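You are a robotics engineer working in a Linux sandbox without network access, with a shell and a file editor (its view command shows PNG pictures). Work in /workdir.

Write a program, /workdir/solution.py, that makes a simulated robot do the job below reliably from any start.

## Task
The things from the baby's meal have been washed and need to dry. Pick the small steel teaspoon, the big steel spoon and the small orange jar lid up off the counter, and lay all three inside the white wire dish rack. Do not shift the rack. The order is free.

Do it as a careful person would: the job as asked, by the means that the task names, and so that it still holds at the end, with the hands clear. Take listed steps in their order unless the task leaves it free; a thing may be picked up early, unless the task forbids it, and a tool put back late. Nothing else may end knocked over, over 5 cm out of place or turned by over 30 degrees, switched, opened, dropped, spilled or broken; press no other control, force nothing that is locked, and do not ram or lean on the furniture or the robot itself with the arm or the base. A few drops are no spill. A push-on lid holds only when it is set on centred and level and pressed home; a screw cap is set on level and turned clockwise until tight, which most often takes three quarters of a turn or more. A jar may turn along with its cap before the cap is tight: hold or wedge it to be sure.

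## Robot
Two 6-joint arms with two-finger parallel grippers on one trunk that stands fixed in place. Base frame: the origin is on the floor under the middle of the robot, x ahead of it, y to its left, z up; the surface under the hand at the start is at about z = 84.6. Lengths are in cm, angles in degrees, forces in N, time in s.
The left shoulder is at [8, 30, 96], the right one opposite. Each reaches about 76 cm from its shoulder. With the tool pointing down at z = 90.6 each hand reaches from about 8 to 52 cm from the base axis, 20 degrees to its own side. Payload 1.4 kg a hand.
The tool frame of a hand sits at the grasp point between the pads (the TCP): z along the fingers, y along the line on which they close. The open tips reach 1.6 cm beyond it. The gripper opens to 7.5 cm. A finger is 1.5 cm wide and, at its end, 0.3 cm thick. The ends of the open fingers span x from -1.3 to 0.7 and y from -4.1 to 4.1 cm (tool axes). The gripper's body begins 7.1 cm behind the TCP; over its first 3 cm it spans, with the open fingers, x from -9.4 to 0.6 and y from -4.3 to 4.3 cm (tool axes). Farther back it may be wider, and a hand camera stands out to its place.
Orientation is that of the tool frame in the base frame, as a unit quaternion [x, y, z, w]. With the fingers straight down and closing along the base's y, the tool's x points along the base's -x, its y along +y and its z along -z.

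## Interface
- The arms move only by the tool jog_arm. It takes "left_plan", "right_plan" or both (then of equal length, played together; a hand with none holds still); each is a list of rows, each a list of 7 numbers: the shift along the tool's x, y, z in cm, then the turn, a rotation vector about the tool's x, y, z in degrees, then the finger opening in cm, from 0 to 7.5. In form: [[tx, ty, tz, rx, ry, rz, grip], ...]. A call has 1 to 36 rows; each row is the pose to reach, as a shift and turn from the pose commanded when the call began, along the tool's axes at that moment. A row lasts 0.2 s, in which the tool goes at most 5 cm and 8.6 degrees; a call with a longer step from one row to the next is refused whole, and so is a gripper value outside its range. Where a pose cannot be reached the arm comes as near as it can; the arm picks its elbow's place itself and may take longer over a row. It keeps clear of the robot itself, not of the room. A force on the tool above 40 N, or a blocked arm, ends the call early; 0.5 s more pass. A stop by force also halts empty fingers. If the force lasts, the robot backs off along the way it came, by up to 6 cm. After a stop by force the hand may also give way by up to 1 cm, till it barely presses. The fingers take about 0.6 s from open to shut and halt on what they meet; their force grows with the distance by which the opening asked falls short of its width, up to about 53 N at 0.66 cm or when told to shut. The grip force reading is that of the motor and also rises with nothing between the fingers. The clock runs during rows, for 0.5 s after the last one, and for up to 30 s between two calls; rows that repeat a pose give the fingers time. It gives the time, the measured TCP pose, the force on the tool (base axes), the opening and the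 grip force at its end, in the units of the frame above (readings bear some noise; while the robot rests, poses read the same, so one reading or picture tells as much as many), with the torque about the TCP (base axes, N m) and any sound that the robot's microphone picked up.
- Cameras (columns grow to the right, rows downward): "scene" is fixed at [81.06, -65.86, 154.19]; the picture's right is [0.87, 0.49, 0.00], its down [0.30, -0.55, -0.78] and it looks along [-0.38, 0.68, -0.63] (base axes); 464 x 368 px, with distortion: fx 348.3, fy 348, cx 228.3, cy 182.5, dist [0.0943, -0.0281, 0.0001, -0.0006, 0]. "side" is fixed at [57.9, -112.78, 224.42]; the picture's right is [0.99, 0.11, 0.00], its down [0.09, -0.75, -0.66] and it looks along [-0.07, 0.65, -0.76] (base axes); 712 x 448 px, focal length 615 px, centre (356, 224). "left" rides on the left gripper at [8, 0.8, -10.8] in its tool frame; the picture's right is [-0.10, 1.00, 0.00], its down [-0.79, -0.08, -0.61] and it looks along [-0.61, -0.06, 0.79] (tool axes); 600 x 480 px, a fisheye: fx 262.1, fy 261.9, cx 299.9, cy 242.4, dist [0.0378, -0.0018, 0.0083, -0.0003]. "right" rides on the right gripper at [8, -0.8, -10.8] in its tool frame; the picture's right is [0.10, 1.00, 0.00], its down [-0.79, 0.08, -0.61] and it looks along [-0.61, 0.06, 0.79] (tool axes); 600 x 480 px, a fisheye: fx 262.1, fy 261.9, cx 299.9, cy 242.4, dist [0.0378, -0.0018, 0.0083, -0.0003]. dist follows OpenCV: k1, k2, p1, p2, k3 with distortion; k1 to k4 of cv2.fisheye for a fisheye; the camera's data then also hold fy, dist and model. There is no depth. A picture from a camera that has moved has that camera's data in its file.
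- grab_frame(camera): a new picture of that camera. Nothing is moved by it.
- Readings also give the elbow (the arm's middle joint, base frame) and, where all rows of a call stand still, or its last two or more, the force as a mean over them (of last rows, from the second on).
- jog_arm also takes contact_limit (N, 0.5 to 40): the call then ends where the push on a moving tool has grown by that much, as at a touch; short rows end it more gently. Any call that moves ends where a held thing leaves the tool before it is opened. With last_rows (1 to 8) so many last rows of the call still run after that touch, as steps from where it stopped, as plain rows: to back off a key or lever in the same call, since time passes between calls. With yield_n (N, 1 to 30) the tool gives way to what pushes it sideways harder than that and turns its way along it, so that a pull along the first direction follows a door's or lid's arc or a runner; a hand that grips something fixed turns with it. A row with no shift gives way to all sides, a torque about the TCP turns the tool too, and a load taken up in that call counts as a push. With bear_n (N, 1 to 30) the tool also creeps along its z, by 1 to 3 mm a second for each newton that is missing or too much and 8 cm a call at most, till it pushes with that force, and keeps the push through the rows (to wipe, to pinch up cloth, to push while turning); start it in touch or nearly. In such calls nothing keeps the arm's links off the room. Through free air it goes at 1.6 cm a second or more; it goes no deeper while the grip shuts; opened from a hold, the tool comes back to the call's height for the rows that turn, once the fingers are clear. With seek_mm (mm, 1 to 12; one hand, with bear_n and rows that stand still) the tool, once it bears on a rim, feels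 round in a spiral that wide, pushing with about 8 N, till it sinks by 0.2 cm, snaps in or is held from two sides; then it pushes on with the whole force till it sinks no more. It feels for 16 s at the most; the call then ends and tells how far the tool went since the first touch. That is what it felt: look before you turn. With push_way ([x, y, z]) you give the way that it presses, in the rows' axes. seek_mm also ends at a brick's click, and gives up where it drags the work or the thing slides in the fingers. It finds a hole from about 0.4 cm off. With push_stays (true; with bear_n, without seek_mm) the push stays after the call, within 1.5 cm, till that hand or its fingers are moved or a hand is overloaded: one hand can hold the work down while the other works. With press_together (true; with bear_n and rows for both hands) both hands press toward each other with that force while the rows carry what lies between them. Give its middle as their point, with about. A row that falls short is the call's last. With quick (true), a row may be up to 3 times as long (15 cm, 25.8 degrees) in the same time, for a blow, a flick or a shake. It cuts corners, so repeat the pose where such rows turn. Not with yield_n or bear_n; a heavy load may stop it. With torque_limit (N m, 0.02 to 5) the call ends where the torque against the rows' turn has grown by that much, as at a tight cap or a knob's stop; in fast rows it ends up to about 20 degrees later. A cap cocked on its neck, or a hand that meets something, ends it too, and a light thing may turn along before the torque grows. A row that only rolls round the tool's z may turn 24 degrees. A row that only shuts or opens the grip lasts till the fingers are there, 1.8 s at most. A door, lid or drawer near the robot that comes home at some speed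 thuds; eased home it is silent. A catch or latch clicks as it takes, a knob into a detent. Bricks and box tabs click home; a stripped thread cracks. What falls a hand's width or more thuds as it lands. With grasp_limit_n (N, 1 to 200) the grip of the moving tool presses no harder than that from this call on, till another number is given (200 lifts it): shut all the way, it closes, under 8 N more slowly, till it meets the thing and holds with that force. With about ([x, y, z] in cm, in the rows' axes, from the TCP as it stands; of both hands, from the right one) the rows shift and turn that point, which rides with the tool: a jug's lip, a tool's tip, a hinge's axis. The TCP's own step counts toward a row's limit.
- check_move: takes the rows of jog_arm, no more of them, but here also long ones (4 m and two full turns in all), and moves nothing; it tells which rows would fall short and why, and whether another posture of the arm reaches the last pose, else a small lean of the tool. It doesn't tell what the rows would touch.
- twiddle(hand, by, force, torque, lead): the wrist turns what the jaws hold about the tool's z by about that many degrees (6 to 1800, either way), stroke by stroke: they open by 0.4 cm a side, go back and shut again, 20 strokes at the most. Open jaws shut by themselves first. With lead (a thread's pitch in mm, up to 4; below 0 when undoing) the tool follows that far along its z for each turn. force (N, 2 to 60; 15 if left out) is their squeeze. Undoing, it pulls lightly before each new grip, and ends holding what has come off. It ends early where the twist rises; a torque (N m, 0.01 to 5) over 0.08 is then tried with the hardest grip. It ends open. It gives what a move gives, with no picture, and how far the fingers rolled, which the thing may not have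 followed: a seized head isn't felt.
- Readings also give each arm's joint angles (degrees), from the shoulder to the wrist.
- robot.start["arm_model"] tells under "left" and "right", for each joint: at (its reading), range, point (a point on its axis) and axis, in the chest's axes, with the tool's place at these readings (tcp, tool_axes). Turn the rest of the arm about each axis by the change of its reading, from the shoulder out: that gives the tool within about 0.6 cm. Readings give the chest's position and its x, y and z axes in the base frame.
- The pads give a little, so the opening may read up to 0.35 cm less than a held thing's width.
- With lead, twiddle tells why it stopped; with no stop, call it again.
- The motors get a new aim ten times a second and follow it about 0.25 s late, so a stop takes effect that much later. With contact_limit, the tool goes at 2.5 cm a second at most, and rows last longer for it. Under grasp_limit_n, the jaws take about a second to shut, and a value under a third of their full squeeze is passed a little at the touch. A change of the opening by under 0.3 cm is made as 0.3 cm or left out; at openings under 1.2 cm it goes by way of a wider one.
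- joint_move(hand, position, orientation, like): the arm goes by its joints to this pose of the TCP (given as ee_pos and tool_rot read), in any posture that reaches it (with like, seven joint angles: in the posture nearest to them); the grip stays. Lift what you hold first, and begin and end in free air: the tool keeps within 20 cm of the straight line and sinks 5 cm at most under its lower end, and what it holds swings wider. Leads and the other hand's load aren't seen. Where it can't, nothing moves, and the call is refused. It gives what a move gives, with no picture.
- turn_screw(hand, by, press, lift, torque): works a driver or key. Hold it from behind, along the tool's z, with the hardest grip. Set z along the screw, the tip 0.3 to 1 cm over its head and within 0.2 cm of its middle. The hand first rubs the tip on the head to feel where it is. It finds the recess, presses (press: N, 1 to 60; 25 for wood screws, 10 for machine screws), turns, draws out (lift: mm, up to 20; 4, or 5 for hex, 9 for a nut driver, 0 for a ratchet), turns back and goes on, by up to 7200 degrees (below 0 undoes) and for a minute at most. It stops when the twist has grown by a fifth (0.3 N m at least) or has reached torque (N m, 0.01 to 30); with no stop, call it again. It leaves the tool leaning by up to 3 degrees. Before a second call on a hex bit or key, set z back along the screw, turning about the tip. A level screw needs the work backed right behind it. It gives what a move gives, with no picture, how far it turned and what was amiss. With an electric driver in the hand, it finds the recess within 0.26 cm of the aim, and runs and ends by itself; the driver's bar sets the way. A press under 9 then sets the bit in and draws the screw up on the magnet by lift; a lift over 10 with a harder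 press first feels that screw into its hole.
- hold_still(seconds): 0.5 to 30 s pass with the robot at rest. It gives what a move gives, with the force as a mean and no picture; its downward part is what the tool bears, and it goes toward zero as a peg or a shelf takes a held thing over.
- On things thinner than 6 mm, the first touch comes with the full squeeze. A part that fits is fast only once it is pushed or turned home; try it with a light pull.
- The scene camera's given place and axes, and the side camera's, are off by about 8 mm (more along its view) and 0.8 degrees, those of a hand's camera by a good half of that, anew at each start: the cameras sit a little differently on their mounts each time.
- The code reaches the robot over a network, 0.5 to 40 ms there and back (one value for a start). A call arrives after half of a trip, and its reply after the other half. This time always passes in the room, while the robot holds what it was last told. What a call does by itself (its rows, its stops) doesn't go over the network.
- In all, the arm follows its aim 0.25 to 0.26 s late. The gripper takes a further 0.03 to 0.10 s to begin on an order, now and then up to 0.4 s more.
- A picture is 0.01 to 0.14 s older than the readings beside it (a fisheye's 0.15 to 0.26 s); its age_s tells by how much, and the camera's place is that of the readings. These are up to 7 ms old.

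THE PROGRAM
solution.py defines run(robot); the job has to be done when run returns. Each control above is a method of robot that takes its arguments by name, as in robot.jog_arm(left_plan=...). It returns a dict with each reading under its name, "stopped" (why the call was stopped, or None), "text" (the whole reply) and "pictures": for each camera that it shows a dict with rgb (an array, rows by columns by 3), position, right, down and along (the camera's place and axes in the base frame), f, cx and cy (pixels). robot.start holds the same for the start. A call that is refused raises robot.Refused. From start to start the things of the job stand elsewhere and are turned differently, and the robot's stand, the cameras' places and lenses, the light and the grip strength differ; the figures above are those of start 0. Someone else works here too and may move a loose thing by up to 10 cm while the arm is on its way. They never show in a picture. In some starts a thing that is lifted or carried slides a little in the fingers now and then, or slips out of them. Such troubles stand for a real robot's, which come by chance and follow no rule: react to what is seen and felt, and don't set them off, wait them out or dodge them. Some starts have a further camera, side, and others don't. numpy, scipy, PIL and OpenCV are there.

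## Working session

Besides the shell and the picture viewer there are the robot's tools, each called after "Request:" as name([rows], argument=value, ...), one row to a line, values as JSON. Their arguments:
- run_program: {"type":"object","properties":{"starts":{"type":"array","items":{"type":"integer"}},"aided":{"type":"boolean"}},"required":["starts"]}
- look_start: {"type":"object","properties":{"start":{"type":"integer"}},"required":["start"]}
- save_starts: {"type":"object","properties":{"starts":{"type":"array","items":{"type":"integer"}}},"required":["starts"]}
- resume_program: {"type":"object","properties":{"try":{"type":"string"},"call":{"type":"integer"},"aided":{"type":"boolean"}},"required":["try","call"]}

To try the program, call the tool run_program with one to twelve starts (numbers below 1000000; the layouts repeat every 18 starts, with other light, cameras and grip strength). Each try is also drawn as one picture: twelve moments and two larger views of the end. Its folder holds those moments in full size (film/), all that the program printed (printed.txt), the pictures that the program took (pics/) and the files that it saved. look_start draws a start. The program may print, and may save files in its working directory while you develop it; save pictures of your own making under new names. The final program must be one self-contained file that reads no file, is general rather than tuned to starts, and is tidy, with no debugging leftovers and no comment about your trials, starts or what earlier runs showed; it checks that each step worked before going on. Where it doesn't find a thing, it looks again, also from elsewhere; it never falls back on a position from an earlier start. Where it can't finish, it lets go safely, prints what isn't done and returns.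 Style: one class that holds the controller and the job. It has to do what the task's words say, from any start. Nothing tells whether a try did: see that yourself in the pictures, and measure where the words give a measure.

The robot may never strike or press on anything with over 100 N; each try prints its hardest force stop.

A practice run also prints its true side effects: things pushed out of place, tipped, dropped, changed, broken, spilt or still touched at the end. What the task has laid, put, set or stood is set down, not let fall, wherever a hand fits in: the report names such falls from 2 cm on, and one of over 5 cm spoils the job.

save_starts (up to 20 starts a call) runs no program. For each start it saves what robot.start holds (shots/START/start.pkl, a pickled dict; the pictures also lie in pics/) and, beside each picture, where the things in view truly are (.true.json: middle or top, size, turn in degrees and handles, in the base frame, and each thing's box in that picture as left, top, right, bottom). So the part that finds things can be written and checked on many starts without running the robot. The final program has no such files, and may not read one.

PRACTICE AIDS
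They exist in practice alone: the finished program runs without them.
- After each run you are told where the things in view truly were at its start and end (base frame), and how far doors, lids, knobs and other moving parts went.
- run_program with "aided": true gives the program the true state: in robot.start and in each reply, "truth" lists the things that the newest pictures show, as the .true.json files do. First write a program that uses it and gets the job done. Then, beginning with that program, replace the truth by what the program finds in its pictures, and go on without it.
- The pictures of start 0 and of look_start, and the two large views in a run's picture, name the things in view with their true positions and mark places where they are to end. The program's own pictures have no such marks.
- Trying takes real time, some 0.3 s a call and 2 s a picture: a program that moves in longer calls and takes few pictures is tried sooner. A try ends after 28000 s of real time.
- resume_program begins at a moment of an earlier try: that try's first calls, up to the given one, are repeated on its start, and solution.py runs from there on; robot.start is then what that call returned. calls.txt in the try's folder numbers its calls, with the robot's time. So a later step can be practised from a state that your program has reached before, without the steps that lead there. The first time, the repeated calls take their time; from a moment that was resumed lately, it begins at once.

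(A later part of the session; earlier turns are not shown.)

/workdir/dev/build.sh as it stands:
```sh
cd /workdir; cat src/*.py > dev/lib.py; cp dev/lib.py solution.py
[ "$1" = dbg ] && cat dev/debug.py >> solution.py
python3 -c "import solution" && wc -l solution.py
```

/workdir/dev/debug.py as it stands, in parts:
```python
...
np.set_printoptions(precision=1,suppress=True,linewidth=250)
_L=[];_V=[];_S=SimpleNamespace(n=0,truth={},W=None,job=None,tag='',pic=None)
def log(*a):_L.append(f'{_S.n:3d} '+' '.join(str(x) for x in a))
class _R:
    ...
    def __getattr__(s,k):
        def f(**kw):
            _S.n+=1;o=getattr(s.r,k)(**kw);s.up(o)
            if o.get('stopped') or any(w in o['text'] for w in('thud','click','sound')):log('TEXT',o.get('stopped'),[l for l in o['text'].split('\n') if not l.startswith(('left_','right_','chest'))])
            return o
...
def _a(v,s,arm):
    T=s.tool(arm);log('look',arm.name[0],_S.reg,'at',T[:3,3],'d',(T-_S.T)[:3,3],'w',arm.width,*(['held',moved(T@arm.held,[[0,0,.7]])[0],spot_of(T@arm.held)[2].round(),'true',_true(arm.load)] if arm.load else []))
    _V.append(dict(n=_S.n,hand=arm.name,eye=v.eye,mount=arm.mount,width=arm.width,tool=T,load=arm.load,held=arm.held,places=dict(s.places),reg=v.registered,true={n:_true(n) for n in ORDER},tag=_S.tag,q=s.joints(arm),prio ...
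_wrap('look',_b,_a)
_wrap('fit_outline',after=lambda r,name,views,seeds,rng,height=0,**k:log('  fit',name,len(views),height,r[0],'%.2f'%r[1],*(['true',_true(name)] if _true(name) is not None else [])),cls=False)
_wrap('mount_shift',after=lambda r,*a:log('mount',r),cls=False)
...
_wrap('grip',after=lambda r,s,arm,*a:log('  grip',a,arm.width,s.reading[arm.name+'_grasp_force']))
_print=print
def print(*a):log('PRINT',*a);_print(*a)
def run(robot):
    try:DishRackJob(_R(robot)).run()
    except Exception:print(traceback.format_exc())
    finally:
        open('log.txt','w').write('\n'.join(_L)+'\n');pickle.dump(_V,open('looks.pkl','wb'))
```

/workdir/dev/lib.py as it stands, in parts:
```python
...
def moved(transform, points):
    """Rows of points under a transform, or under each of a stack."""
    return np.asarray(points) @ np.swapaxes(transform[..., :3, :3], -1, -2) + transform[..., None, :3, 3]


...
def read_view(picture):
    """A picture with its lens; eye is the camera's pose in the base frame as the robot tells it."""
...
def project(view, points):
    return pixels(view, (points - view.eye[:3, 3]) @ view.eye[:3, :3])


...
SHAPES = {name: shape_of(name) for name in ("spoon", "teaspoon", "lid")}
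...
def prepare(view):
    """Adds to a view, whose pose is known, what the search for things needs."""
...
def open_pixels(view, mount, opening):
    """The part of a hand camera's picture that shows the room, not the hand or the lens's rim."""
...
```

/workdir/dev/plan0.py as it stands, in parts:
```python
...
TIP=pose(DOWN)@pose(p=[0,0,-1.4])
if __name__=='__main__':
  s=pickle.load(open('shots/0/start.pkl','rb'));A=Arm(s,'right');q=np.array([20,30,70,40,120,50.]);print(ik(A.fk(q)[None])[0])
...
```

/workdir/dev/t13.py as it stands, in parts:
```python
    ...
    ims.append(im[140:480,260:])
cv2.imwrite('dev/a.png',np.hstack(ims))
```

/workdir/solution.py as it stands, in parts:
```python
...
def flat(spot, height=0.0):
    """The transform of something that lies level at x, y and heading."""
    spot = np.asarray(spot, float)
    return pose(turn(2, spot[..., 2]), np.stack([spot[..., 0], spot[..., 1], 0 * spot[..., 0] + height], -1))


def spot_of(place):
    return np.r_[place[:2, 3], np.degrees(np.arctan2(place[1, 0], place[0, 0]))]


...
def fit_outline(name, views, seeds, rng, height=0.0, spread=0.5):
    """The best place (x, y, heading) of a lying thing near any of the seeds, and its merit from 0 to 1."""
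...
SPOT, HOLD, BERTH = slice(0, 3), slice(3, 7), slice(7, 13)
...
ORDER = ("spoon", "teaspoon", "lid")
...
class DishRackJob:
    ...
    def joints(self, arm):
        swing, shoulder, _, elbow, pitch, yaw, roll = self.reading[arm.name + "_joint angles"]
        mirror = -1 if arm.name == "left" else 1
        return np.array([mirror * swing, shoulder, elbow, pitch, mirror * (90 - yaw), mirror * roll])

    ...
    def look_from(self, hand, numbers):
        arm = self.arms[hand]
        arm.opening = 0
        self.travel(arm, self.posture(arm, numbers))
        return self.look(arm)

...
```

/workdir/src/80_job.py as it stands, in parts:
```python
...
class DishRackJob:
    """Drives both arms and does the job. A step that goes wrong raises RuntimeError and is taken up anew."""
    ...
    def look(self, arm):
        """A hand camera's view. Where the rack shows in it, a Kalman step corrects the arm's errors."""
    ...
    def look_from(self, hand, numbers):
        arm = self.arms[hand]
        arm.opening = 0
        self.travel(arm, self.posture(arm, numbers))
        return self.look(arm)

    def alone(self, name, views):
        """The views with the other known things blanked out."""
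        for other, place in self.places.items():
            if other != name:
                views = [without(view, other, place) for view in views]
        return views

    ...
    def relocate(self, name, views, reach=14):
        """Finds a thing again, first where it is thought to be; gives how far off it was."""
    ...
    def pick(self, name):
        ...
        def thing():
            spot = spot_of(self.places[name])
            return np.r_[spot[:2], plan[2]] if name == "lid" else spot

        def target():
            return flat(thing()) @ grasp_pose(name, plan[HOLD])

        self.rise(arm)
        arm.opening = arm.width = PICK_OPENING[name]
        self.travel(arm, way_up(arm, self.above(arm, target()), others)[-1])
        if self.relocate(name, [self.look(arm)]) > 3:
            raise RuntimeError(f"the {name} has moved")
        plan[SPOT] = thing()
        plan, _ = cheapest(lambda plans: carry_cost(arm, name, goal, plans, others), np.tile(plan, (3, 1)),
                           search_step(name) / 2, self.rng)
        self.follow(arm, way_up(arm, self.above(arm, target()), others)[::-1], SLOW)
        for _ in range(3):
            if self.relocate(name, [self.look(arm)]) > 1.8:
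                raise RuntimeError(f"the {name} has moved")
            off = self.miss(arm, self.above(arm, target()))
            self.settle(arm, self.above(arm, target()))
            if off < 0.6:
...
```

```bash
cd /workdir && cat runs/005_start3/log.txt | tail -n +12 | head -120
```

```text
 11 PLAN lid 0.62 right [ 21.4   4.8 177.2   0.    0.   49.8  -1.8  -2.   -6.1 172.2   2.8  -4.    0.2]
 11 PLAN spoon 0.41 right [ 37.1  -3.  -61.8   0.5 180.   37.7  -2.6  -1.5  -6.2 349.8   6.8  -0.6  -0.2]
 13 look r 0.51/388 at [37.2 -3.5 18.1] d [-0.1 -0.1 -0.4] w 3.0
 13   fit spoon 1 0.0 [ 37.1  -3.  -62. ] 0.23 true [ 37.2  -3.    0.9 -62.    0. ]
 13   fit spoon 1 0 [ 30.9   8.7 118. ] 0.32 true [ 37.2  -3.    0.9 -62.    0. ]
 13 PRINT the spoon does not show where it was
 13 SURVEY
 15 look r 0.59/405 at [ 44.4 -12.3  17.7] d [-0.2  0.   0.4] w 0.0
 17 look r 0.57/454 at [30.  -7.8 17.3] d [ 0.3  0.1 -0.2] w 0.0
 17   fit spoon 2 0 [ 37.   -2.9 298.1] 0.71 true [ 37.2  -3.    0.9 -62.    0. ]
 17   fit spoon 2 2.3 [ -1.  -12.  196.6] 0.10 true [ 37.2  -3.    0.9 -62.    0. ]
 17 PLAN spoon 0.40 right [ 37.   -2.9 -61.9   0.5 180.   38.    1.8  -1.5  -6.2 347.7   6.6   2.6  -0.9]
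 19 look r 0.50/400 at [37.3 -3.4 18.1] d [-0.1 -0.1 -0.2] w 3.0
 19   fit spoon 1 0.0 [ 37.1  -3.  -61.8] 0.23 true [ 37.2  -3.    0.9 -62.    0. ]
 19   fit spoon 1 0 [ 30.9   8.6 118.1] 0.32 true [ 37.2  -3.    0.9 -62.    0. ]
 19 PRINT the spoon does not show where it was
 19 SURVEY
 21 look r 0.57/394 at [ 44.3 -12.3  17.6] d [-0.2  0.1  0.3] w 0.0
 23 look r 0.56/448 at [30.  -7.6 17.6] d [ 0.3  0.  -0.2] w 0.0
 23   fit spoon 2 0 [ 37.1  -2.9 298. ] 0.74 true [ 37.2  -3.    0.9 -62.    0. ]
 23   fit spoon 2 2.3 [-14.4 -12.  343.9] 0.10 true [ 37.2  -3.    0.9 -62.    0. ]
 23 PLAN spoon 0.41 right [ 37.1  -2.9 -62.    0.5 180.   39.4  -0.2  -1.5  -6.2 347.6   5.4  -0.1   0.2]
 25 look r 0.55/407 at [37.2 -3.6 18.9] d [-0.1 -0.  -0.1] w 3.0
 25   fit spoon 1 0.0 [ 37.1  -3.  -62. ] 0.23 true [ 37.2  -3.    0.9 -62.    0. ]
 25   fit spoon 1 0 [ 30.9   8.6 118.4] 0.30 true [ 37.2  -3.    0.9 -62.    0. ]
 25 PRINT the spoon does not show where it was
 25 SURVEY
 27 look r 0.55/380 at [ 44.4 -12.3  17.6] d [-0.1  0.1  0.3] w 0.0
 29 look r 0.56/446 at [30.  -7.6 17.6] d [ 0.2  0.  -0.2] w 0.0
 29   fit spoon 2 0 [ 37.1  -2.9 298. ] 0.74 true [ 37.2  -3.    0.9 -62.    0. ]
 29   fit spoon 2 2.3 [-16.3 -10.1 329.2] 0.12 true [ 37.2  -3.    0.9 -62.    0. ]
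 29 PLAN spoon 0.40 right [ 37.1  -2.9 -62.    0.4 180.   37.6  -1.2  -1.5  -6.3 347.6   6.2  -1.2  -0.2]
 31 look r 0.53/399 at [37.2 -3.5 18.2] d [-0.1 -0.1 -0.2] w 3.0
 31   fit spoon 1 0.0 [ 37.1  -3.1 -61.9] 0.23 true [ 37.2  -3.    0.9 -62.    0. ]
 31   fit spoon 1 0 [ 30.8   8.6 118.6] 0.31 true [ 37.2  -3.    0.9 -62.    0. ]
 31 PRINT the spoon does not show where it was
 31 SURVEY
 33 look r 0.59/406 at [ 44.4 -12.3  17.7] d [-0.1  0.1  0.3] w 0.0
 35 look r 0.54/433 at [30.3 -7.6 17.5] d [ 0.2  0.  -0.2] w 0.0
 35   fit spoon 2 0 [ 37.1  -2.9 298.1] 0.73 true [ 37.2  -3.    0.9 -62.    0. ]
 35   fit spoon 2 2.3 [-15.6 -10.5 331.8] 0.11 true [ 37.2  -3.    0.9 -62.    0. ]
 35 PLAN spoon 0.41 right [ 37.1  -2.9 -61.9   0.6 180.   41.2  -1.1  -1.4  -5.9 361.8   6.6   3.5  -0. ]
 37 look r 0.56/392 at [37.3 -3.8 19.5] d [-0.1 -0.1 -0.2] w 3.0
 37   fit spoon 1 0.0 [ 37.2  -3.  -61.6] 0.21 true [ 37.2  -3.    0.9 -62.    0. ]
 37   fit spoon 1 0 [ 30.8   8.5 119.7] 0.25 true [ 37.2  -3.    0.9 -62.    0. ]
 37 PRINT the spoon does not show where it was
 37 SURVEY
 39 look r 0.59/407 at [ 44.3 -12.3  17.8] d [-0.2  0.   0.3] w 0.0
 41 look r 0.54/427 at [29.9 -7.4 17.6] d [ 0.2  0.  -0.3] w 0.0
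 41   fit spoon 2 0 [ 37.1  -3.  297.9] 0.74 true [ 37.2  -3.    0.9 -62.    0. ]
 41   fit spoon 2 2.3 [-12.6 -10.1 328.6] 0.09 true [ 37.2  -3.    0.9 -62.    0. ]
 41 PLAN spoon 0.40 right [ 37.1  -3.  -62.1   0.4 180.   38.    1.   -1.5  -6.2 349.6   6.5   1.5  -0.1]
 43 look r 0.49/393 at [37.3 -3.7 17.7] d [-0.1 -0.1 -0.1] w 3.0
 43   fit spoon 1 0.0 [ 37.1  -3.1 -61.9] 0.23 true [ 37.2  -3.    0.9 -62.    0. ]
 43   fit spoon 1 0 [ 30.8   8.5 118.5] 0.31 true [ 37.2  -3.    0.9 -62.    0. ]
 43 PRINT the spoon does not show where it was
 43 SURVEY
 45 look r 0.58/396 at [ 44.3 -12.3  17.6] d [-0.1  0.   0.3] w 0.0
 47 look r 0.55/437 at [29.9 -7.6 17.5] d [ 0.2 -0.  -0.2] w 0.0
 47   fit spoon 2 0 [ 37.   -2.9 298. ] 0.73 true [ 37.2  -3.    0.9 -62.    0. ]
 47   fit spoon 2 2.3 [ -1.1 -12.2 194.5] 0.10 true [ 37.2  -3.    0.9 -62.    0. ]
 47 PLAN spoon 0.40 right [ 37.   -2.9 -62.    0.4 180.   36.9   0.5  -1.5  -6.2 347.2   6.2   1.5  -0.2]
 49 look r 0.48/381 at [37.2 -3.3 17.4] d [-0.   0.  -0.1] w 3.0
 49   fit spoon 1 0.0 [ 37.1  -3.1 -61.8] 0.23 true [ 37.2  -3.    0.9 -62.    0. ]
 49   fit spoon 1 0 [ 31.1   8.7 116.3] 0.32 true [ 37.2  -3.    0.9 -62.    0. ]
 49 PRINT the spoon does not show where it was
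 49 SURVEY
 51 look r 0.57/396 at [ 44.3 -12.4  17.6] d [-0.1  0.   0.3] w 0.0
 53 look r 0.53/425 at [29.9 -7.7 17.7] d [ 0.1  0.  -0.2] w 0.0
 53   fit spoon 2 0 [ 37.   -2.9 298. ] 0.73 true [ 37.2  -3.    0.9 -62.    0. ]
 53   fit spoon 2 2.3 [15.1  5.5 88.5] 0.13 true [ 37.2  -3.    0.9 -62.    0. ]
 53 PLAN spoon 0.41 right [ 37.   -2.9 -62.    0.2 180.   39.5  -3.   -1.4  -6.2   1.4   5.9   2.9  -0.1]
 55 look r 0.55/372 at [37.1 -3.5 19.1] d [-0.  -0.  -0.1] w 3.0
 55   fit spoon 1 0.0 [ 37.1  -3.  -61.9] 0.23 true [ 37.2  -3.    0.9 -62.    0. ]
 55   fit spoon 1 0 [ 30.9   8.6 118. ] 0.32 true [ 37.2  -3.    0.9 -62.    0. ]
 55 PRINT the spoon does not show where it was
 55 SURVEY
 57 look r 0.58/399 at [ 44.3 -12.3  17.7] d [-0.1  0.1  0.2] w 0.0
 59 look r 0.56/442 at [30.1 -7.8 17.6] d [ 0.2 -0.  -0.2] w 0.0
 59   fit spoon 2 0 [ 37.   -2.9 298.1] 0.73 true [ 37.2  -3.    0.9 -62.    0. ]
 59   fit spoon 2 2.3 [ 13.6 -13.2 367.8] 0.09 true [ 37.2  -3.    0.9 -62.    0. ]
```

```bash
cd /workdir && cat > dev/lk.py <<'E'
"""python3 dev/lk.py rundir n1 n2 .. : overlays of looks -> dev/a.png ; load(d) gives views"""
import sys;sys.path.insert(0,'dev')
from lib import *
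import pickle,json,glob
np.set_printoptions(precision=2,suppress=True,linewidth=220)
def load(d,ns=None):
    for k in pickle.load(open(d+'/looks.pkl','rb')):
        if ns is not None and not(ns(k) if callable(ns) else k['n'] in ns):continue
        f=f"{d}/pics/{k['n']:03d}_{k['hand']}"
        try:p=json.load(open(f+'.json'))
        except OSError:continue
        p['rgb']=cv2.imread(f+'.png')[...,::-1]
        v=read_view(p);v.eye=k['eye'];v.free=open_pixels(v,k['mount'],k['width']);yield k,prepare(v)
def draw(k,v,pl=None):
    im=np.ascontiguousarray((255*v.rgb[...,::-1]**.7).astype('u1'))
    im[cv2.morphologyEx(v.free,cv2.MORPH_GRADIENT,np.ones((2,2)))>0]=(255,100,0)
    pl=dict(k['places']) if pl is None else pl
    if k['load'] and k['load'] not in pl:pl[k['load']]=k['tool']@k['held']
    for n,p in pl.items():
        for u in project(v,moved(p,SHAPES[n].points)):cv2.circle(im,np.rint(u).astype(int).tolist(),0,(0,255,0))
    cv2.putText(im,f"{k['n']} {k['tag']}",(3,18),0,.6,(0,255,0));return im
def mont(ims,c=2,s=1):
    ims=ims+[0*ims[0]]*(-len(ims)%c);m=np.vstack([np.hstack(ims[i:i+c]) for i in range(0,len(ims),c)])
    cv2.imwrite('dev/a.png',cv2.resize(m,None,fx=s,fy=s,interpolation=cv2.INTER_AREA))
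if __name__=='__main__':
    ims=[draw(k,v) for k,v in load(glob.glob('runs/'+sys.argv[1])[0],list(map(int,sys.argv[2:])))]
    mont(ims,min(len(ims),2 if len(ims)<5 else 3),1 if len(ims)<5 else .7)
E
python3 dev/lk.py 005* 13
```

```text
(no output)
```

View /workdir/dev/a.png

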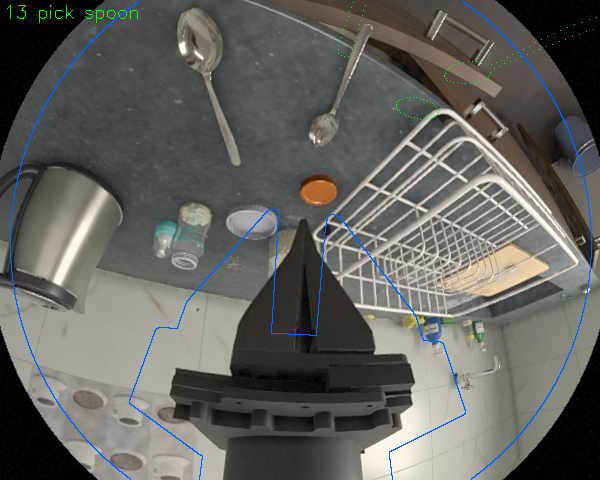

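```bash
cd /workdir && head -16 runs/005_start3/calls.txt | cut -c1-150; ls runs/005_start3/pics | grep png | head -20 | tr '\n' ' '
```

```text
1 2.2 s jog_arm
2 4.7 s jog_arm
3 7.0 s jog_arm
4 7.0 s grab_frame
5 9.3 s jog_arm
6 9.3 s grab_frame
7 9.4 s grab_frame
8 13.8 s jog_arm
9 13.8 s grab_frame
10 16.4 s jog_arm
11 16.4 s grab_frame
12 33.6 s jog_arm
13 33.6 s grab_frame
14 37.8 s jog_arm
15 37.8 s grab_frame
16 40.4 s jog_arm
000_left.png 000_right.png 000_scene.png 000_side.png 005_right.png 007_left.png 008_scene.png 010_right.png 013_right.png 016_right.png 018_right.png 021_right.png 024_right.png 026_right.png 029_right.png 032_right.png 034_right.png 037_right.png 040_right.png 042_right.png 
```

```bash
cd /workdir && python3 - <<'E'
s=open('src/80_job.py').read()
s=s.replace('''        if self.relocate(name, [self.look(arm)]) > 3:
            raise RuntimeError(f"the {name} has moved")
        plan[SPOT] = thing()
''','''        self.look(arm)
''')
open('src/80_job.py','w').write(s)
s=open('dev/debug.py').read()
s=s.replace("_S.n+=1;o=","_S.n+=1;_S.g+=k=='grab_frame';o=").replace("n=0,truth","n=0,g=0,truth").replace("_V.append(dict(n=_S.n,","_V.append(dict(n=_S.n,g=_S.g,")
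s=s.replace("height=0,**k:log(","height=0,**k:(height==0 or r[1]>.25 or len(seeds)==12) and log(")
s=s.replace("def print(*a):log('PRINT',*a);_print(*a)","def print(*a):log('PRINT',str(a[0])[:150]);_print(*a)")
open('dev/debug.py','w').write(s)
s=open('dev/lk.py').read()
s=s.replace('''f=f"{d}/pics/{k['n']:03d}_{k['hand']}"''','''fs=[f for f in sorted(glob.glob(d+'/pics/*.png')) if '/000_' not in f]
        if k['g']>len(fs):continue
        f=fs[k['g']-1][:-4]''')
open('dev/lk.py','w').write(s)
E
sh dev/build.sh dbg; cat >> solution.py <<'E'
def _rel(self,name,views,reach=14):
    b=self.places[name];fit_outline(name,self.alone(name,views),[spot_of(b)]*12,self.rng,b[2,3]);return 0
DishRackJob.relocate=_rel
E
```

```text
1292 solution.py
```

Request:
run_program(starts=[3], aided=true)

```text
start 3: the program ran to its end; ended at 208 s after 92 calls; force stops 0; side effects: none; picture: runs/006_start3/film.png
truly, at the start (base frame, cm): teaspoon middle [44.1, -8.9, 84.9], turned 12.0 degrees; dish rack middle [51.5, 18.2, 90.5], turned -87.0 degrees; spoon middle [50.5, -19.1, 85.2], turned -149.0 degrees; lid middle [57.4, -3.0, 84.9], turned -87.0 degrees; baby bottle middle [71.3, -17.0, 88.9], turned -112.0 degrees; onion end middle [53.4, 55.8, 86.1], turned -17.0 degrees; jar lid middle [68.9, -8.3, 85.0], turned -87.0 degrees; electric kettle middle [74.4, -40.0, 93.9], turned -128.0 degrees; kettle switch middle [69.5, -46.3, 103.1], turned to 0.0 degrees (shut 0.0, open 12.0); baby bottle hood middle [78.5, -21.1, 87.7], turned -67.0 degrees; teal teat ring middle [78.5, -21.1, 87.0], turned -67.0 degrees; kettle lid middle [76.2, -37.8, 102.7], turned to -0.0 degrees (shut 0.0, open 80.0); chopping board middle [58.9, 58.8, 84.9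], turned -85.0 degrees; plastic cup middle [56.0, -35.7, 51.1], turned -87.0 degrees; lemon peel middle [61.7, 56.3, 86.1], turned -62.0 degrees; milk powder jar middle [71.7, 1.0, 89.0], turned -87.0 degrees
truly, at the end (base frame, cm): teaspoon middle [43.4, 27.5, 87.4], turned 84.0 degrees; dish rack middle [51.5, 18.2, 90.5], turned -87.0 degrees; spoon middle [48.3, 18.2, 87.6], turned -87.0 degrees; lid middle [43.3, 13.8, 87.3], turned -63.0 degrees; onion end middle [53.4, 55.8, 86.1], turned -17.0 degrees; kettle switch middle [69.5, -46.3, 103.1], turned to 0.0 degrees (shut 0.0, open 12.0); chopping board middle [58.9, 58.8, 84.9], turned -85.0 degrees; lemon peel middle [61.7, 56.3, 86.1], turned -62.0 degrees; kettle lid middle [76.2, -37.8, 102.7], turned to -0.0 degrees (shut 0.0, open 80.0)
truly, parts that move: kettle switch turns from 0 (shut) to 12 (open) degrees: 0 at the start, 0 to 0 on the way, 0 at the end; kettle lid turns from 0 (shut) to 80 (open) degrees: -0 at the start, -0 to -0 on the way, -0 at the end; right middle cupboard door turns from 0 (shut) to 92 (open) degrees: 12 at the start, 12 to 12 on the way, 12 at the end; left middle cupboard door turns from 0 (shut) to 92 (open) degrees: 0 at the start, 0 to 0 on the way, 0 at the end
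```

```bash
cd /workdir && cat runs/006_start3/log.txt | tail -n +9 | head -75 | sed 's/  */ /g'
```

```text
 11 PLAN lid 0.69 right [ 21.4 4.8 178.8 0. 0. 49.4 -2.6 1. -7. 183.9 4.2 -1.5 0.5]
 11 PLAN spoon 0.43 right [ 37.1 -2.9 -61.9 0.4 180. 41.5 -1.3 0.3 -4.2 360.8 -1.2 11.7 0.5]
 13 look r 0.54/380 at [37.2 -3.5 18.9] d [-0.2 -0.2 -0.4] w 3.0
 15 look r - at [37.7 -3.1 4.1] d [0. 0. 0.] w 3.0
 15 fit spoon 1 0.0 [ 36.9 -3. -62. ] 0.46 true [ 37.2 -3. 0.9 -62. 0. ]
 21 settle 6 [ 0. 0. -0.1] was [0.3 0.2 0.2]
 22 lower 1 [-0. -0. 0.2] lead [-0.2 0.8 -0.5 0.3 0.2 0. ] F [-4.6, -0.9, 0.7] gap 3.0
 23 grip (0, 40) 0.62 51.4
 24 LAY spoon
 26 look r 0.53/277 at [ 0.6 -5.2 17.4] d [ 0.6 0.4 -0.4] w 0.62 held [-0.4 -4.9 16.7] -0.0 true [-0.5 -5. 16.7 -1. 16. ]
 28 look r - at [ 1.1 -4.7 7.2] d [0. 0. 0.] w 0.62 held [ 0.2 -4.4 6.3] 1.0 true [-0. -4.7 6.3 1. 7. ]
 29 settle 1 [ 0.1 -0.1 0.1] was [ 0. -0.3 0.3]
 30 lower 1 [-0.1 0.2 -0.1] lead [-0.3 0.2 0.1 -0.7 0.2 0.2] F [-2.1, -1.4, 0.4] gap 1.3
 31 grip (2.0,) 2.02 0.1
 33 look r - at [ 1.3 -4.6 5.8] d [0. 0. 0.] w 2.02
 35 look r 0.61/313 at [ 0.3 -5.7 16.9] d [-0.1 0.1 -0.1] w 2.02
 35 fit spoon 2 2.3 [-0.5 -4.1 0.4] 0.35 true [ 0.1 -4.2 3.3 0. 0. ]
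 35 PLAN teaspoon 0.17 left [ 26.6 -8.8 99.3 0.9 0. 31.1 1.3 -9.6 -7.6 169.4 1.5 5.2 -0.6]
 38 look l 0.48/299 at [26.6 -8.3 16.8] d [-0.7 -0.2 -0.2] w 2.64
 40 look l - at [26.5 -8.4 3.4] d [0. 0. 0.] w 2.64
 40 fit teaspoon 1 0.0 [26.6 -8.9 99.4] 0.54 true [26.7 -8.8 0.6 99. 2. ]
 43 settle 3 [-0. -0.1 0. ] was [-0.4 -0.2 -0.5]
 44 look l - at [26.9 -8.2 4. ] d [0. 0. 0.] w 2.64
 44 fit teaspoon 1 0.0 [26.5 -8.6 99. ] 0.59 true [26.7 -8.8 0.6 99. 2. ]
 44 settle 0 [-0. -0.1 0. ] was [-0. -0.1 0. ]
 46 lower 2 [0. 0. 0.3] lead [-0.1 1. 0.9 -0.7 0.4 0.3] F [-3.6, 3.9, 3.2] gap 2.9
 47 grip (0, 40) 0.43 38.5
 48 LAY teaspoon
 50 look l 0.53/246 at [-8. -6.3 18.2] d [0.5 0.5 0.4] w 0.43 held [-7.5 -6.2 17.3] 169.0 true [ -7.4 -6.2 17.2 170. 7. ]
 52 look l 0.45/156 at [-9.8 -7.1 6. ] d [-0. 0. -0.] w 0.43 held [-9.4 -7.2 5. ] 170.0 true [ -9.4 -7.4 4.9 172. 13. ]
 53 settle 1 [-0.1 -0. 0.1] was [ 0.1 -0.2 -0.3]
 54 lower 1 [ 0. -0.1 -0. ] lead [-0. 0.5 0.3 -0.2 0.5 0.1] F [-2.7, 1.3, 0.9] gap 1.9
 55 grip (1.8,) 1.82 0.0
 57 look l - at [-9.7 -6.4 6.2] d [0. 0. 0.] w 1.85
 59 look l 0.57/237 at [-9.8 -6.5 17.1] d [-0. -0.1 -0. ] w 1.85
 59 fit teaspoon 2 2.3 [ -9.8 -7.2 169. ] 0.47 true [ -9.7 -7.6 3.1 171. 18. ]
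 59 PLAN lid 0.78 right [ 21.4 4.8 356.6 0. 0. -30.5 0.5 4. -8.8 20. 1.1 0.6 -0.3]
 62 look r 0.61/290 at [23.2 4.9 18.4] d [-0.2 0.1 0.5] w 6.89
 64 look r 0.46/94 at [21.6 5.1 4.3] d [-0. -0.1 -0.1] w 6.89
 64 fit lid 1 0.0 [21.5 4.8 0. ] 0.65 true [21.5 4.8 0.6 0. 0. ]
 70 settle 6 [-0.1 0.3 0.5] was [-0.2 -0. 0.3]
 72 lower 2 [-0.1 0.1 0.6] lead [ 0.3 1. 1.8 -0.1 -1.3 0.2] F [2.9, -1.7, 2.6] gap 2.0
 73 grip (0, 18) 4.97 16.3
 74 LAY lid
 76 look r 0.46/258 at [ 4. -8.7 17.5] d [-0.1 0.1 -0.1] w 4.97 held [ 3.4 -8.7 16.5] 23.0 true [ 3.6 -8.5 16.2 25. 16. ]
 78 look r 0.51/245 at [ 4.1 -8.6 5.9] d [-0.2 -0.2 0. ] w 4.97 held [ 3.6 -8.7 4.8] 22.0 true [ 3.8 -8.6 4.4 24. 4. ]
 84 settle 6 [ 0.1 -0. -0.2] was [-0.2 -0.2 -0.5]
 86 lower 2 [-0.3 0.2 0.5] lead [-0. -0.1 1.8 0.5 -1. 0.7] F [-1.9, -1.2, 3.1] gap 0.8
 87 grip (6.2,) 6.17 0.1
 89 look r 0.51/217 at [ 4.6 -8.6 4.5] d [ 0.1 0.1 -0.1] w 6.17
 91 look r 0.48/275 at [ 4.9 -8.7 17. ] d [0. 0. 0.1] w 6.17
 91 fit lid 2 2.3 [ 3.9 -8.4 21.5] 0.65 true [ 4. -8.4 3. 24. 0. ]
```

```bash
cd /workdir && python3 dev/lk.py 006* 15 28 33 40 52 89
```

```text
(no output)
```

View /workdir/dev/a.png

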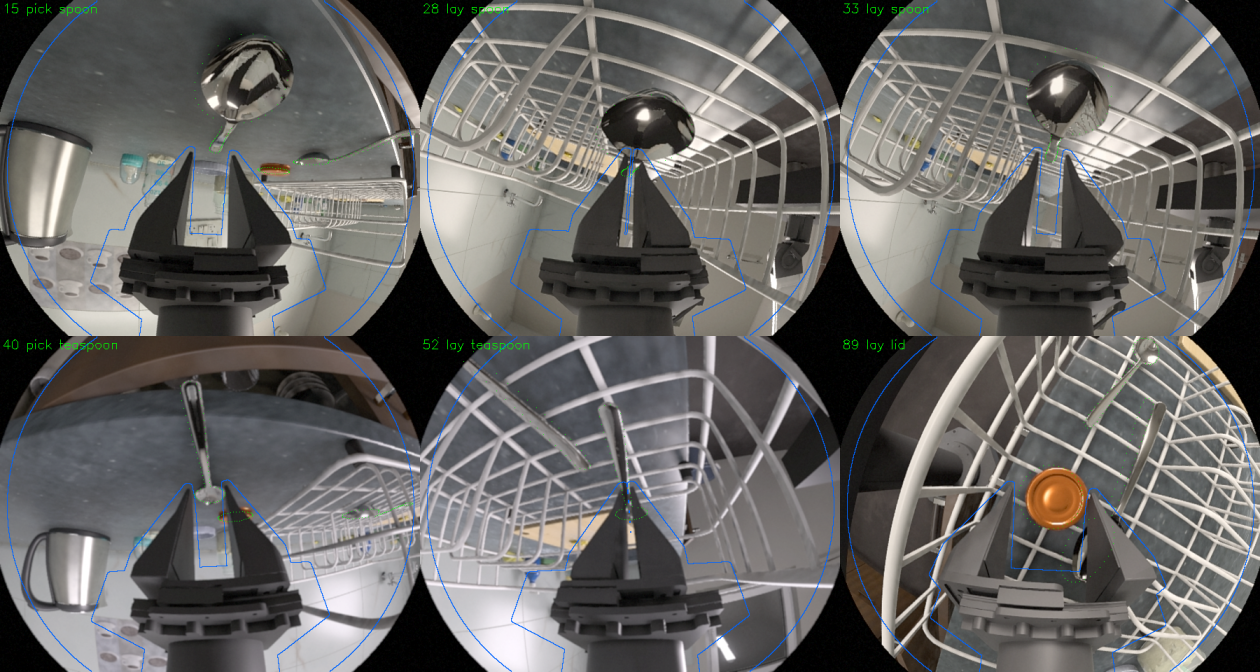

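View /workdir/runs/006_start3/film.png

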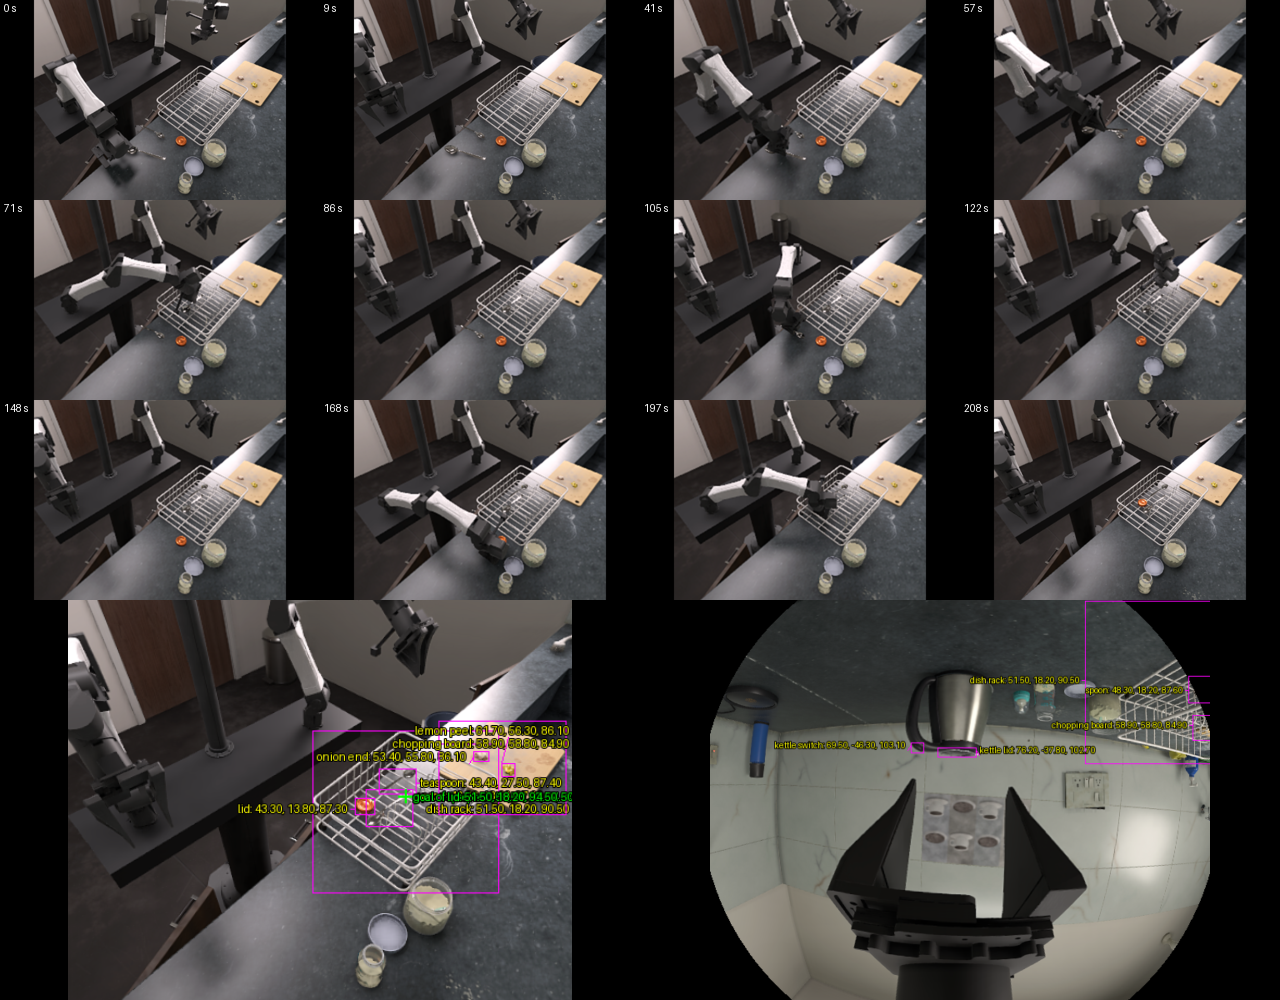

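```bash
cd /workdir
python3 - <<'E'
s=open('dev/debug.py').read()
s=s.replace("_print=print","""_J=[]
_oj=DishRackJob.jog
def _jog(s,arm,commands,**k):
    m=s.joints(arm)
    try:return _oj(s,arm,commands,**k)
    finally:_J.append(dict(n=_S.n,hand=arm.name,cmd=commands,m0=m,m1=s.joints(arm),F=s.reading[arm.name+'_force'],w=arm.width,load=arm.load,text=s.reading['text']))
DishRackJob.jog=_jog
_print=print""").replace("pickle.dump(_V,open('looks.pkl','wb'))","pickle.dump(_V,open('looks.pkl','wb'));pickle.dump(_J,open('jogs.pkl','wb'))")
open('dev/debug.py','w').write(s)
E
sh dev/build.sh dbg; cat >> solution.py <<'E'
def _rel(self,name,views,reach=14):
    b=self.places[name];sp,m=fit_outline(name,self.alone(name,views),[spot_of(b)]*12,self.rng,b[2,3])
    if m>.35:self.places[name]=flat(sp,b[2,3])
    elif len(views)==1 and m<.2:
        del self.places[name];raise RuntimeError('not there')
    return 0
DishRackJob.relocate=_rel
_or=DishRackJob.run
def _run(s):
    _or(s);_S.tag='inspect';x,y=s.rack[:2,3]
    vs=[s.look_from(h,p) for h,p in(('left',(47,y+2,18,-70,0,20)),('left',(47,y-4,18,-15,15,0)),('left',(46,y-2,18,70,-5,-18)),('right',(45,y-14,18,-50,-25,25)))]
    for n in ORDER:_rel(s,n,vs[:2])
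DishRackJob.run=_run
E
cat > dev/lg.sh <<'E'
# usage: lg.sh runglob [egrep pattern]
for d in /workdir/runs/$1; do echo "== $(basename $d)"; grep -E "${2:-.}" $d/log.txt | sed 's/  */ /g;s/\[ /[/g;s/ \]/]/g;s/-0\. /0 /g;s/\. / /g' | cut -c1-170; done
E
```

```text
1299 solution.py
```

Request:
run_program(starts=[0,7,17], aided=true)

```text
start 0: the program ran to its end; ended at 339 s after 105 calls; force stops 0; side effects: none; picture: runs/007_start0/film.png
truly, at the start (base frame, cm): teaspoon middle [48.1, -6.1, 85.3], turned -92.0 degrees; dish rack middle [55.2, 14.1, 90.9], turned -92.0 degrees; spoon middle [52.7, -27.4, 85.5], turned -103.0 degrees; lid middle [59.1, -7.6, 85.2], turned -92.0 degrees; baby bottle middle [71.5, -22.8, 89.2], turned -117.0 degrees; jar lid middle [70.0, -13.9, 85.3], turned -92.0 degrees; electric kettle middle [72.5, -46.0, 94.3], turned -133.0 degrees; onion end middle [60.7, 51.4, 86.4], turned -22.0 degrees; kettle switch middle [67.1, -51.8, 103.4], turned to 0.0 degrees (shut 0.0, open 12.0); baby bottle hood middle [78.4, -27.5, 88.0], turned -72.0 degrees; teal teat ring middle [78.4, -27.5, 87.3], turned -72.0 degrees; kettle lid middle [74.4, -44.0, 103.1], turned to -0.0 degrees (shut 0.0, open 80.0); milk powder jar middle [73.7, -4.9, 89.3], turned -92.0 degrees; measuring scoop middle [75.8, -5.3, 88.7], turned 177.0 degrees; chopping board middle [66.4, 53.9, 85.2], turned -91.0 degrees; lemon peel middle [69.0, 51.1, 86.4], turned -67.0 degrees
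truly, at the end (base frame, cm): teaspoon middle [48.1, -6.1, 85.3], turned -92.0 degrees; dish rack middle [55.2, 14.1, 90.9], turned -92.0 degrees; spoon middle [47.8, 16.0, 87.9], turned -104.0 degrees; lid middle [59.1, -7.6, 85.2], turned -92.0 degrees; milk powder jar middle [73.7, -4.9, 89.3], turned -92.0 degrees; jar lid middle [70.0, -13.9, 85.3], turned -92.0 degrees; measuring scoop middle [75.8, -5.3, 88.7], turned 177.0 degrees; baby bottle middle [71.5, -22.8, 89.2], turned -117.0 degrees; onion end middle [60.7, 51.4, 86.4], turned -22.0 degrees; chopping board middle [66.4, 53.9, 85.2], turned -91.0 degrees; lemon peel middle [69.0, 51.1, 86.4], turned -67.0 degrees
truly, parts that move: kettle switch turns from 0 (shut) to 12 (open) degrees: 0 at the start, 0 to 0 on the way, 0 at the end; kettle lid turns from 0 (shut) to 80 (open) degrees: -0 at the start, -0 to -0 on the way, -0 at the end; right middle cupboard door turns from 0 (shut) to 92 (open) degrees: 0 at the start, 0 to 0 on the way, 0 at the end
not there
not there
not there
not there
not there
not there
not there

start 7: the program ran to its end; ended at 443 s after 211 calls; force stops 0; side effects: none; picture: runs/007_start7/film.png
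truly, at the start (base frame, cm): teaspoon middle [56.0, -6.3, 86.3], turned 7.0 degrees; dish rack middle [54.7, 22.1, 91.8], turned -84.0 degrees; spoon middle [53.9, -20.7, 86.5], turned -128.0 degrees; lid middle [61.8, 1.2, 86.2], turned -84.0 degrees; onion end middle [54.7, 59.8, 87.4], turned -14.0 degrees; baby bottle middle [76.4, -12.0, 90.2], turned -109.0 degrees; kettle switch middle [76.2, -41.3, 104.4], turned to 0.0 degrees (shut 0.0, open 12.0); electric kettle middle [80.7, -34.7, 95.2], turned -125.0 degrees; jar lid middle [73.5, -3.4, 86.3], turned -84.0 degrees; chopping board middle [60.0, 63.1, 86.2], turned -82.0 degrees; narrow cupboard door middle [49.8, -39.8, 46.2], turned to 0.0 degrees (shut 0.0, open 92.0); lemon peel middle [62.9, 60.7, 87.4], turned -59.0 degrees
truly, at the end (base frame, cm): teaspoon middle [56.0, -6.3, 86.3], turned 7.0 degrees; dish rack middle [54.7, 22.1, 91.8], turned -84.0 degrees; spoon middle [58.9, -21.5, 86.5], turned 111.0 degrees; lid middle [61.8, 1.2, 86.2], turned -84.0 degrees; milk powder jar middle [75.8, 6.0, 90.3], turned -84.0 degrees; jar lid middle [73.5, -3.4, 86.3], turned -84.0 degrees; measuring scoop middle [78.0, 5.9, 89.6], turned -175.0 degrees; onion end middle [54.7, 59.8, 87.4], turned -14.0 degrees; baby bottle middle [76.4, -12.0, 90.2], turned -109.0 degrees; chopping board middle [60.0, 63.1, 86.2], turned -82.0 degrees; lemon peel middle [62.9, 60.7, 87.4], turned -59.0 degrees
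truly, parts that move: kettle switch turns from 0 (shut) to 12 (open) degrees: 0 at the start, 0 to 0 on the way, 0 at the end; narrow cupboard door turns from 0 (shut) to 92 (open) degrees: 0 at the start, 0 to 0 on the way, 0 at the end; kettle lid turns from 0 (shut) to 80 (open) degrees: -0 at the start, -0 to -0 on the way, -0 at the end
the spoon slipped out of the hand

start 17: the program ran to its end; ended at 416 s after 166 calls; force stops 0; side effects: spoon was let fall 2 cm into its place; picture: runs/007_start17/film.png
truly, at the start (base frame, cm): teaspoon middle [49.8, -7.3, 85.0], turned -93.0 degrees; dish rack middle [63.1, 17.1, 90.6], turned 2.0 degrees; spoon middle [55.5, -20.4, 85.2], turned -178.0 degrees; lid middle [60.7, -8.8, 84.9], turned -93.0 degrees; baby bottle middle [73.0, -24.2, 88.9], turned -118.0 degrees; jar lid middle [71.6, -15.3, 85.0], turned -93.0 degrees; onion end middle [63.1, 50.1, 86.1], turned -23.0 degrees; electric kettle middle [73.7, -47.4, 94.0], turned -134.0 degrees; kettle switch middle [68.1, -53.1, 103.1], turned to 0.0 degrees (shut 0.0, open 12.0); baby bottle hood middle [79.8, -29.0, 87.7], turned -73.0 degrees; teal teat ring middle [79.8, -29.0, 87.0], turned -73.0 degrees; kettle lid middle [75.6, -45.5, 102.8], turned to -0.0 degrees (shut 0.0, open 80.0); plastic cup middle [55.8, -41.1, 51.1], turned -93.0 degrees; milk powder jar middle [75.4, -6.4, 89.0], turned -93.0 degrees; measuring scoop middle [77.4, -6.8, 88.4], turned 176.0 degrees; tumbler middle [56.1, -17.6, 50.7], turned -93.0 degrees
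truly, at the end (base frame, cm): teaspoon middle [56.2, -21.7, 85.0], turned 126.0 degrees; dish rack middle [63.1, 17.1, 90.6], turned 2.0 degrees; spoon middle [55.8, 11.7, 87.6], turned -166.0 degrees; lid middle [60.7, -8.8, 84.9], turned -93.0 degrees; milk powder jar middle [75.4, -6.4, 89.0], turned -93.0 degrees; measuring scoop middle [77.4, -6.8, 88.4], turned 176.0 degrees; jar lid middle [71.6, -15.3, 85.0], turned -93.0 degrees; onion end middle [63.1, 50.1, 86.1], turned -23.0 degrees; baby bottle middle [73.0, -24.2, 88.9], turned -118.0 degrees
truly, parts that move: kettle switch turns from 0 (shut) to 12 (open) degrees: 0 at the start, 0 to 0 on the way, 0 at the end; kettle lid turns from 0 (shut) to 80 (open) degrees: -0 at the start, -0 to -0 on the way, -0 at the end; right middle cupboard door turns from 0 (shut) to 92 (open) degrees: 14.4 at the start, 14.4 to 14.4 on the way, 14.4 at the end
the spoon slipped out of the hand
not there
the spoon slipped out of the hand
the spoon slipped out of the hand
not there
```

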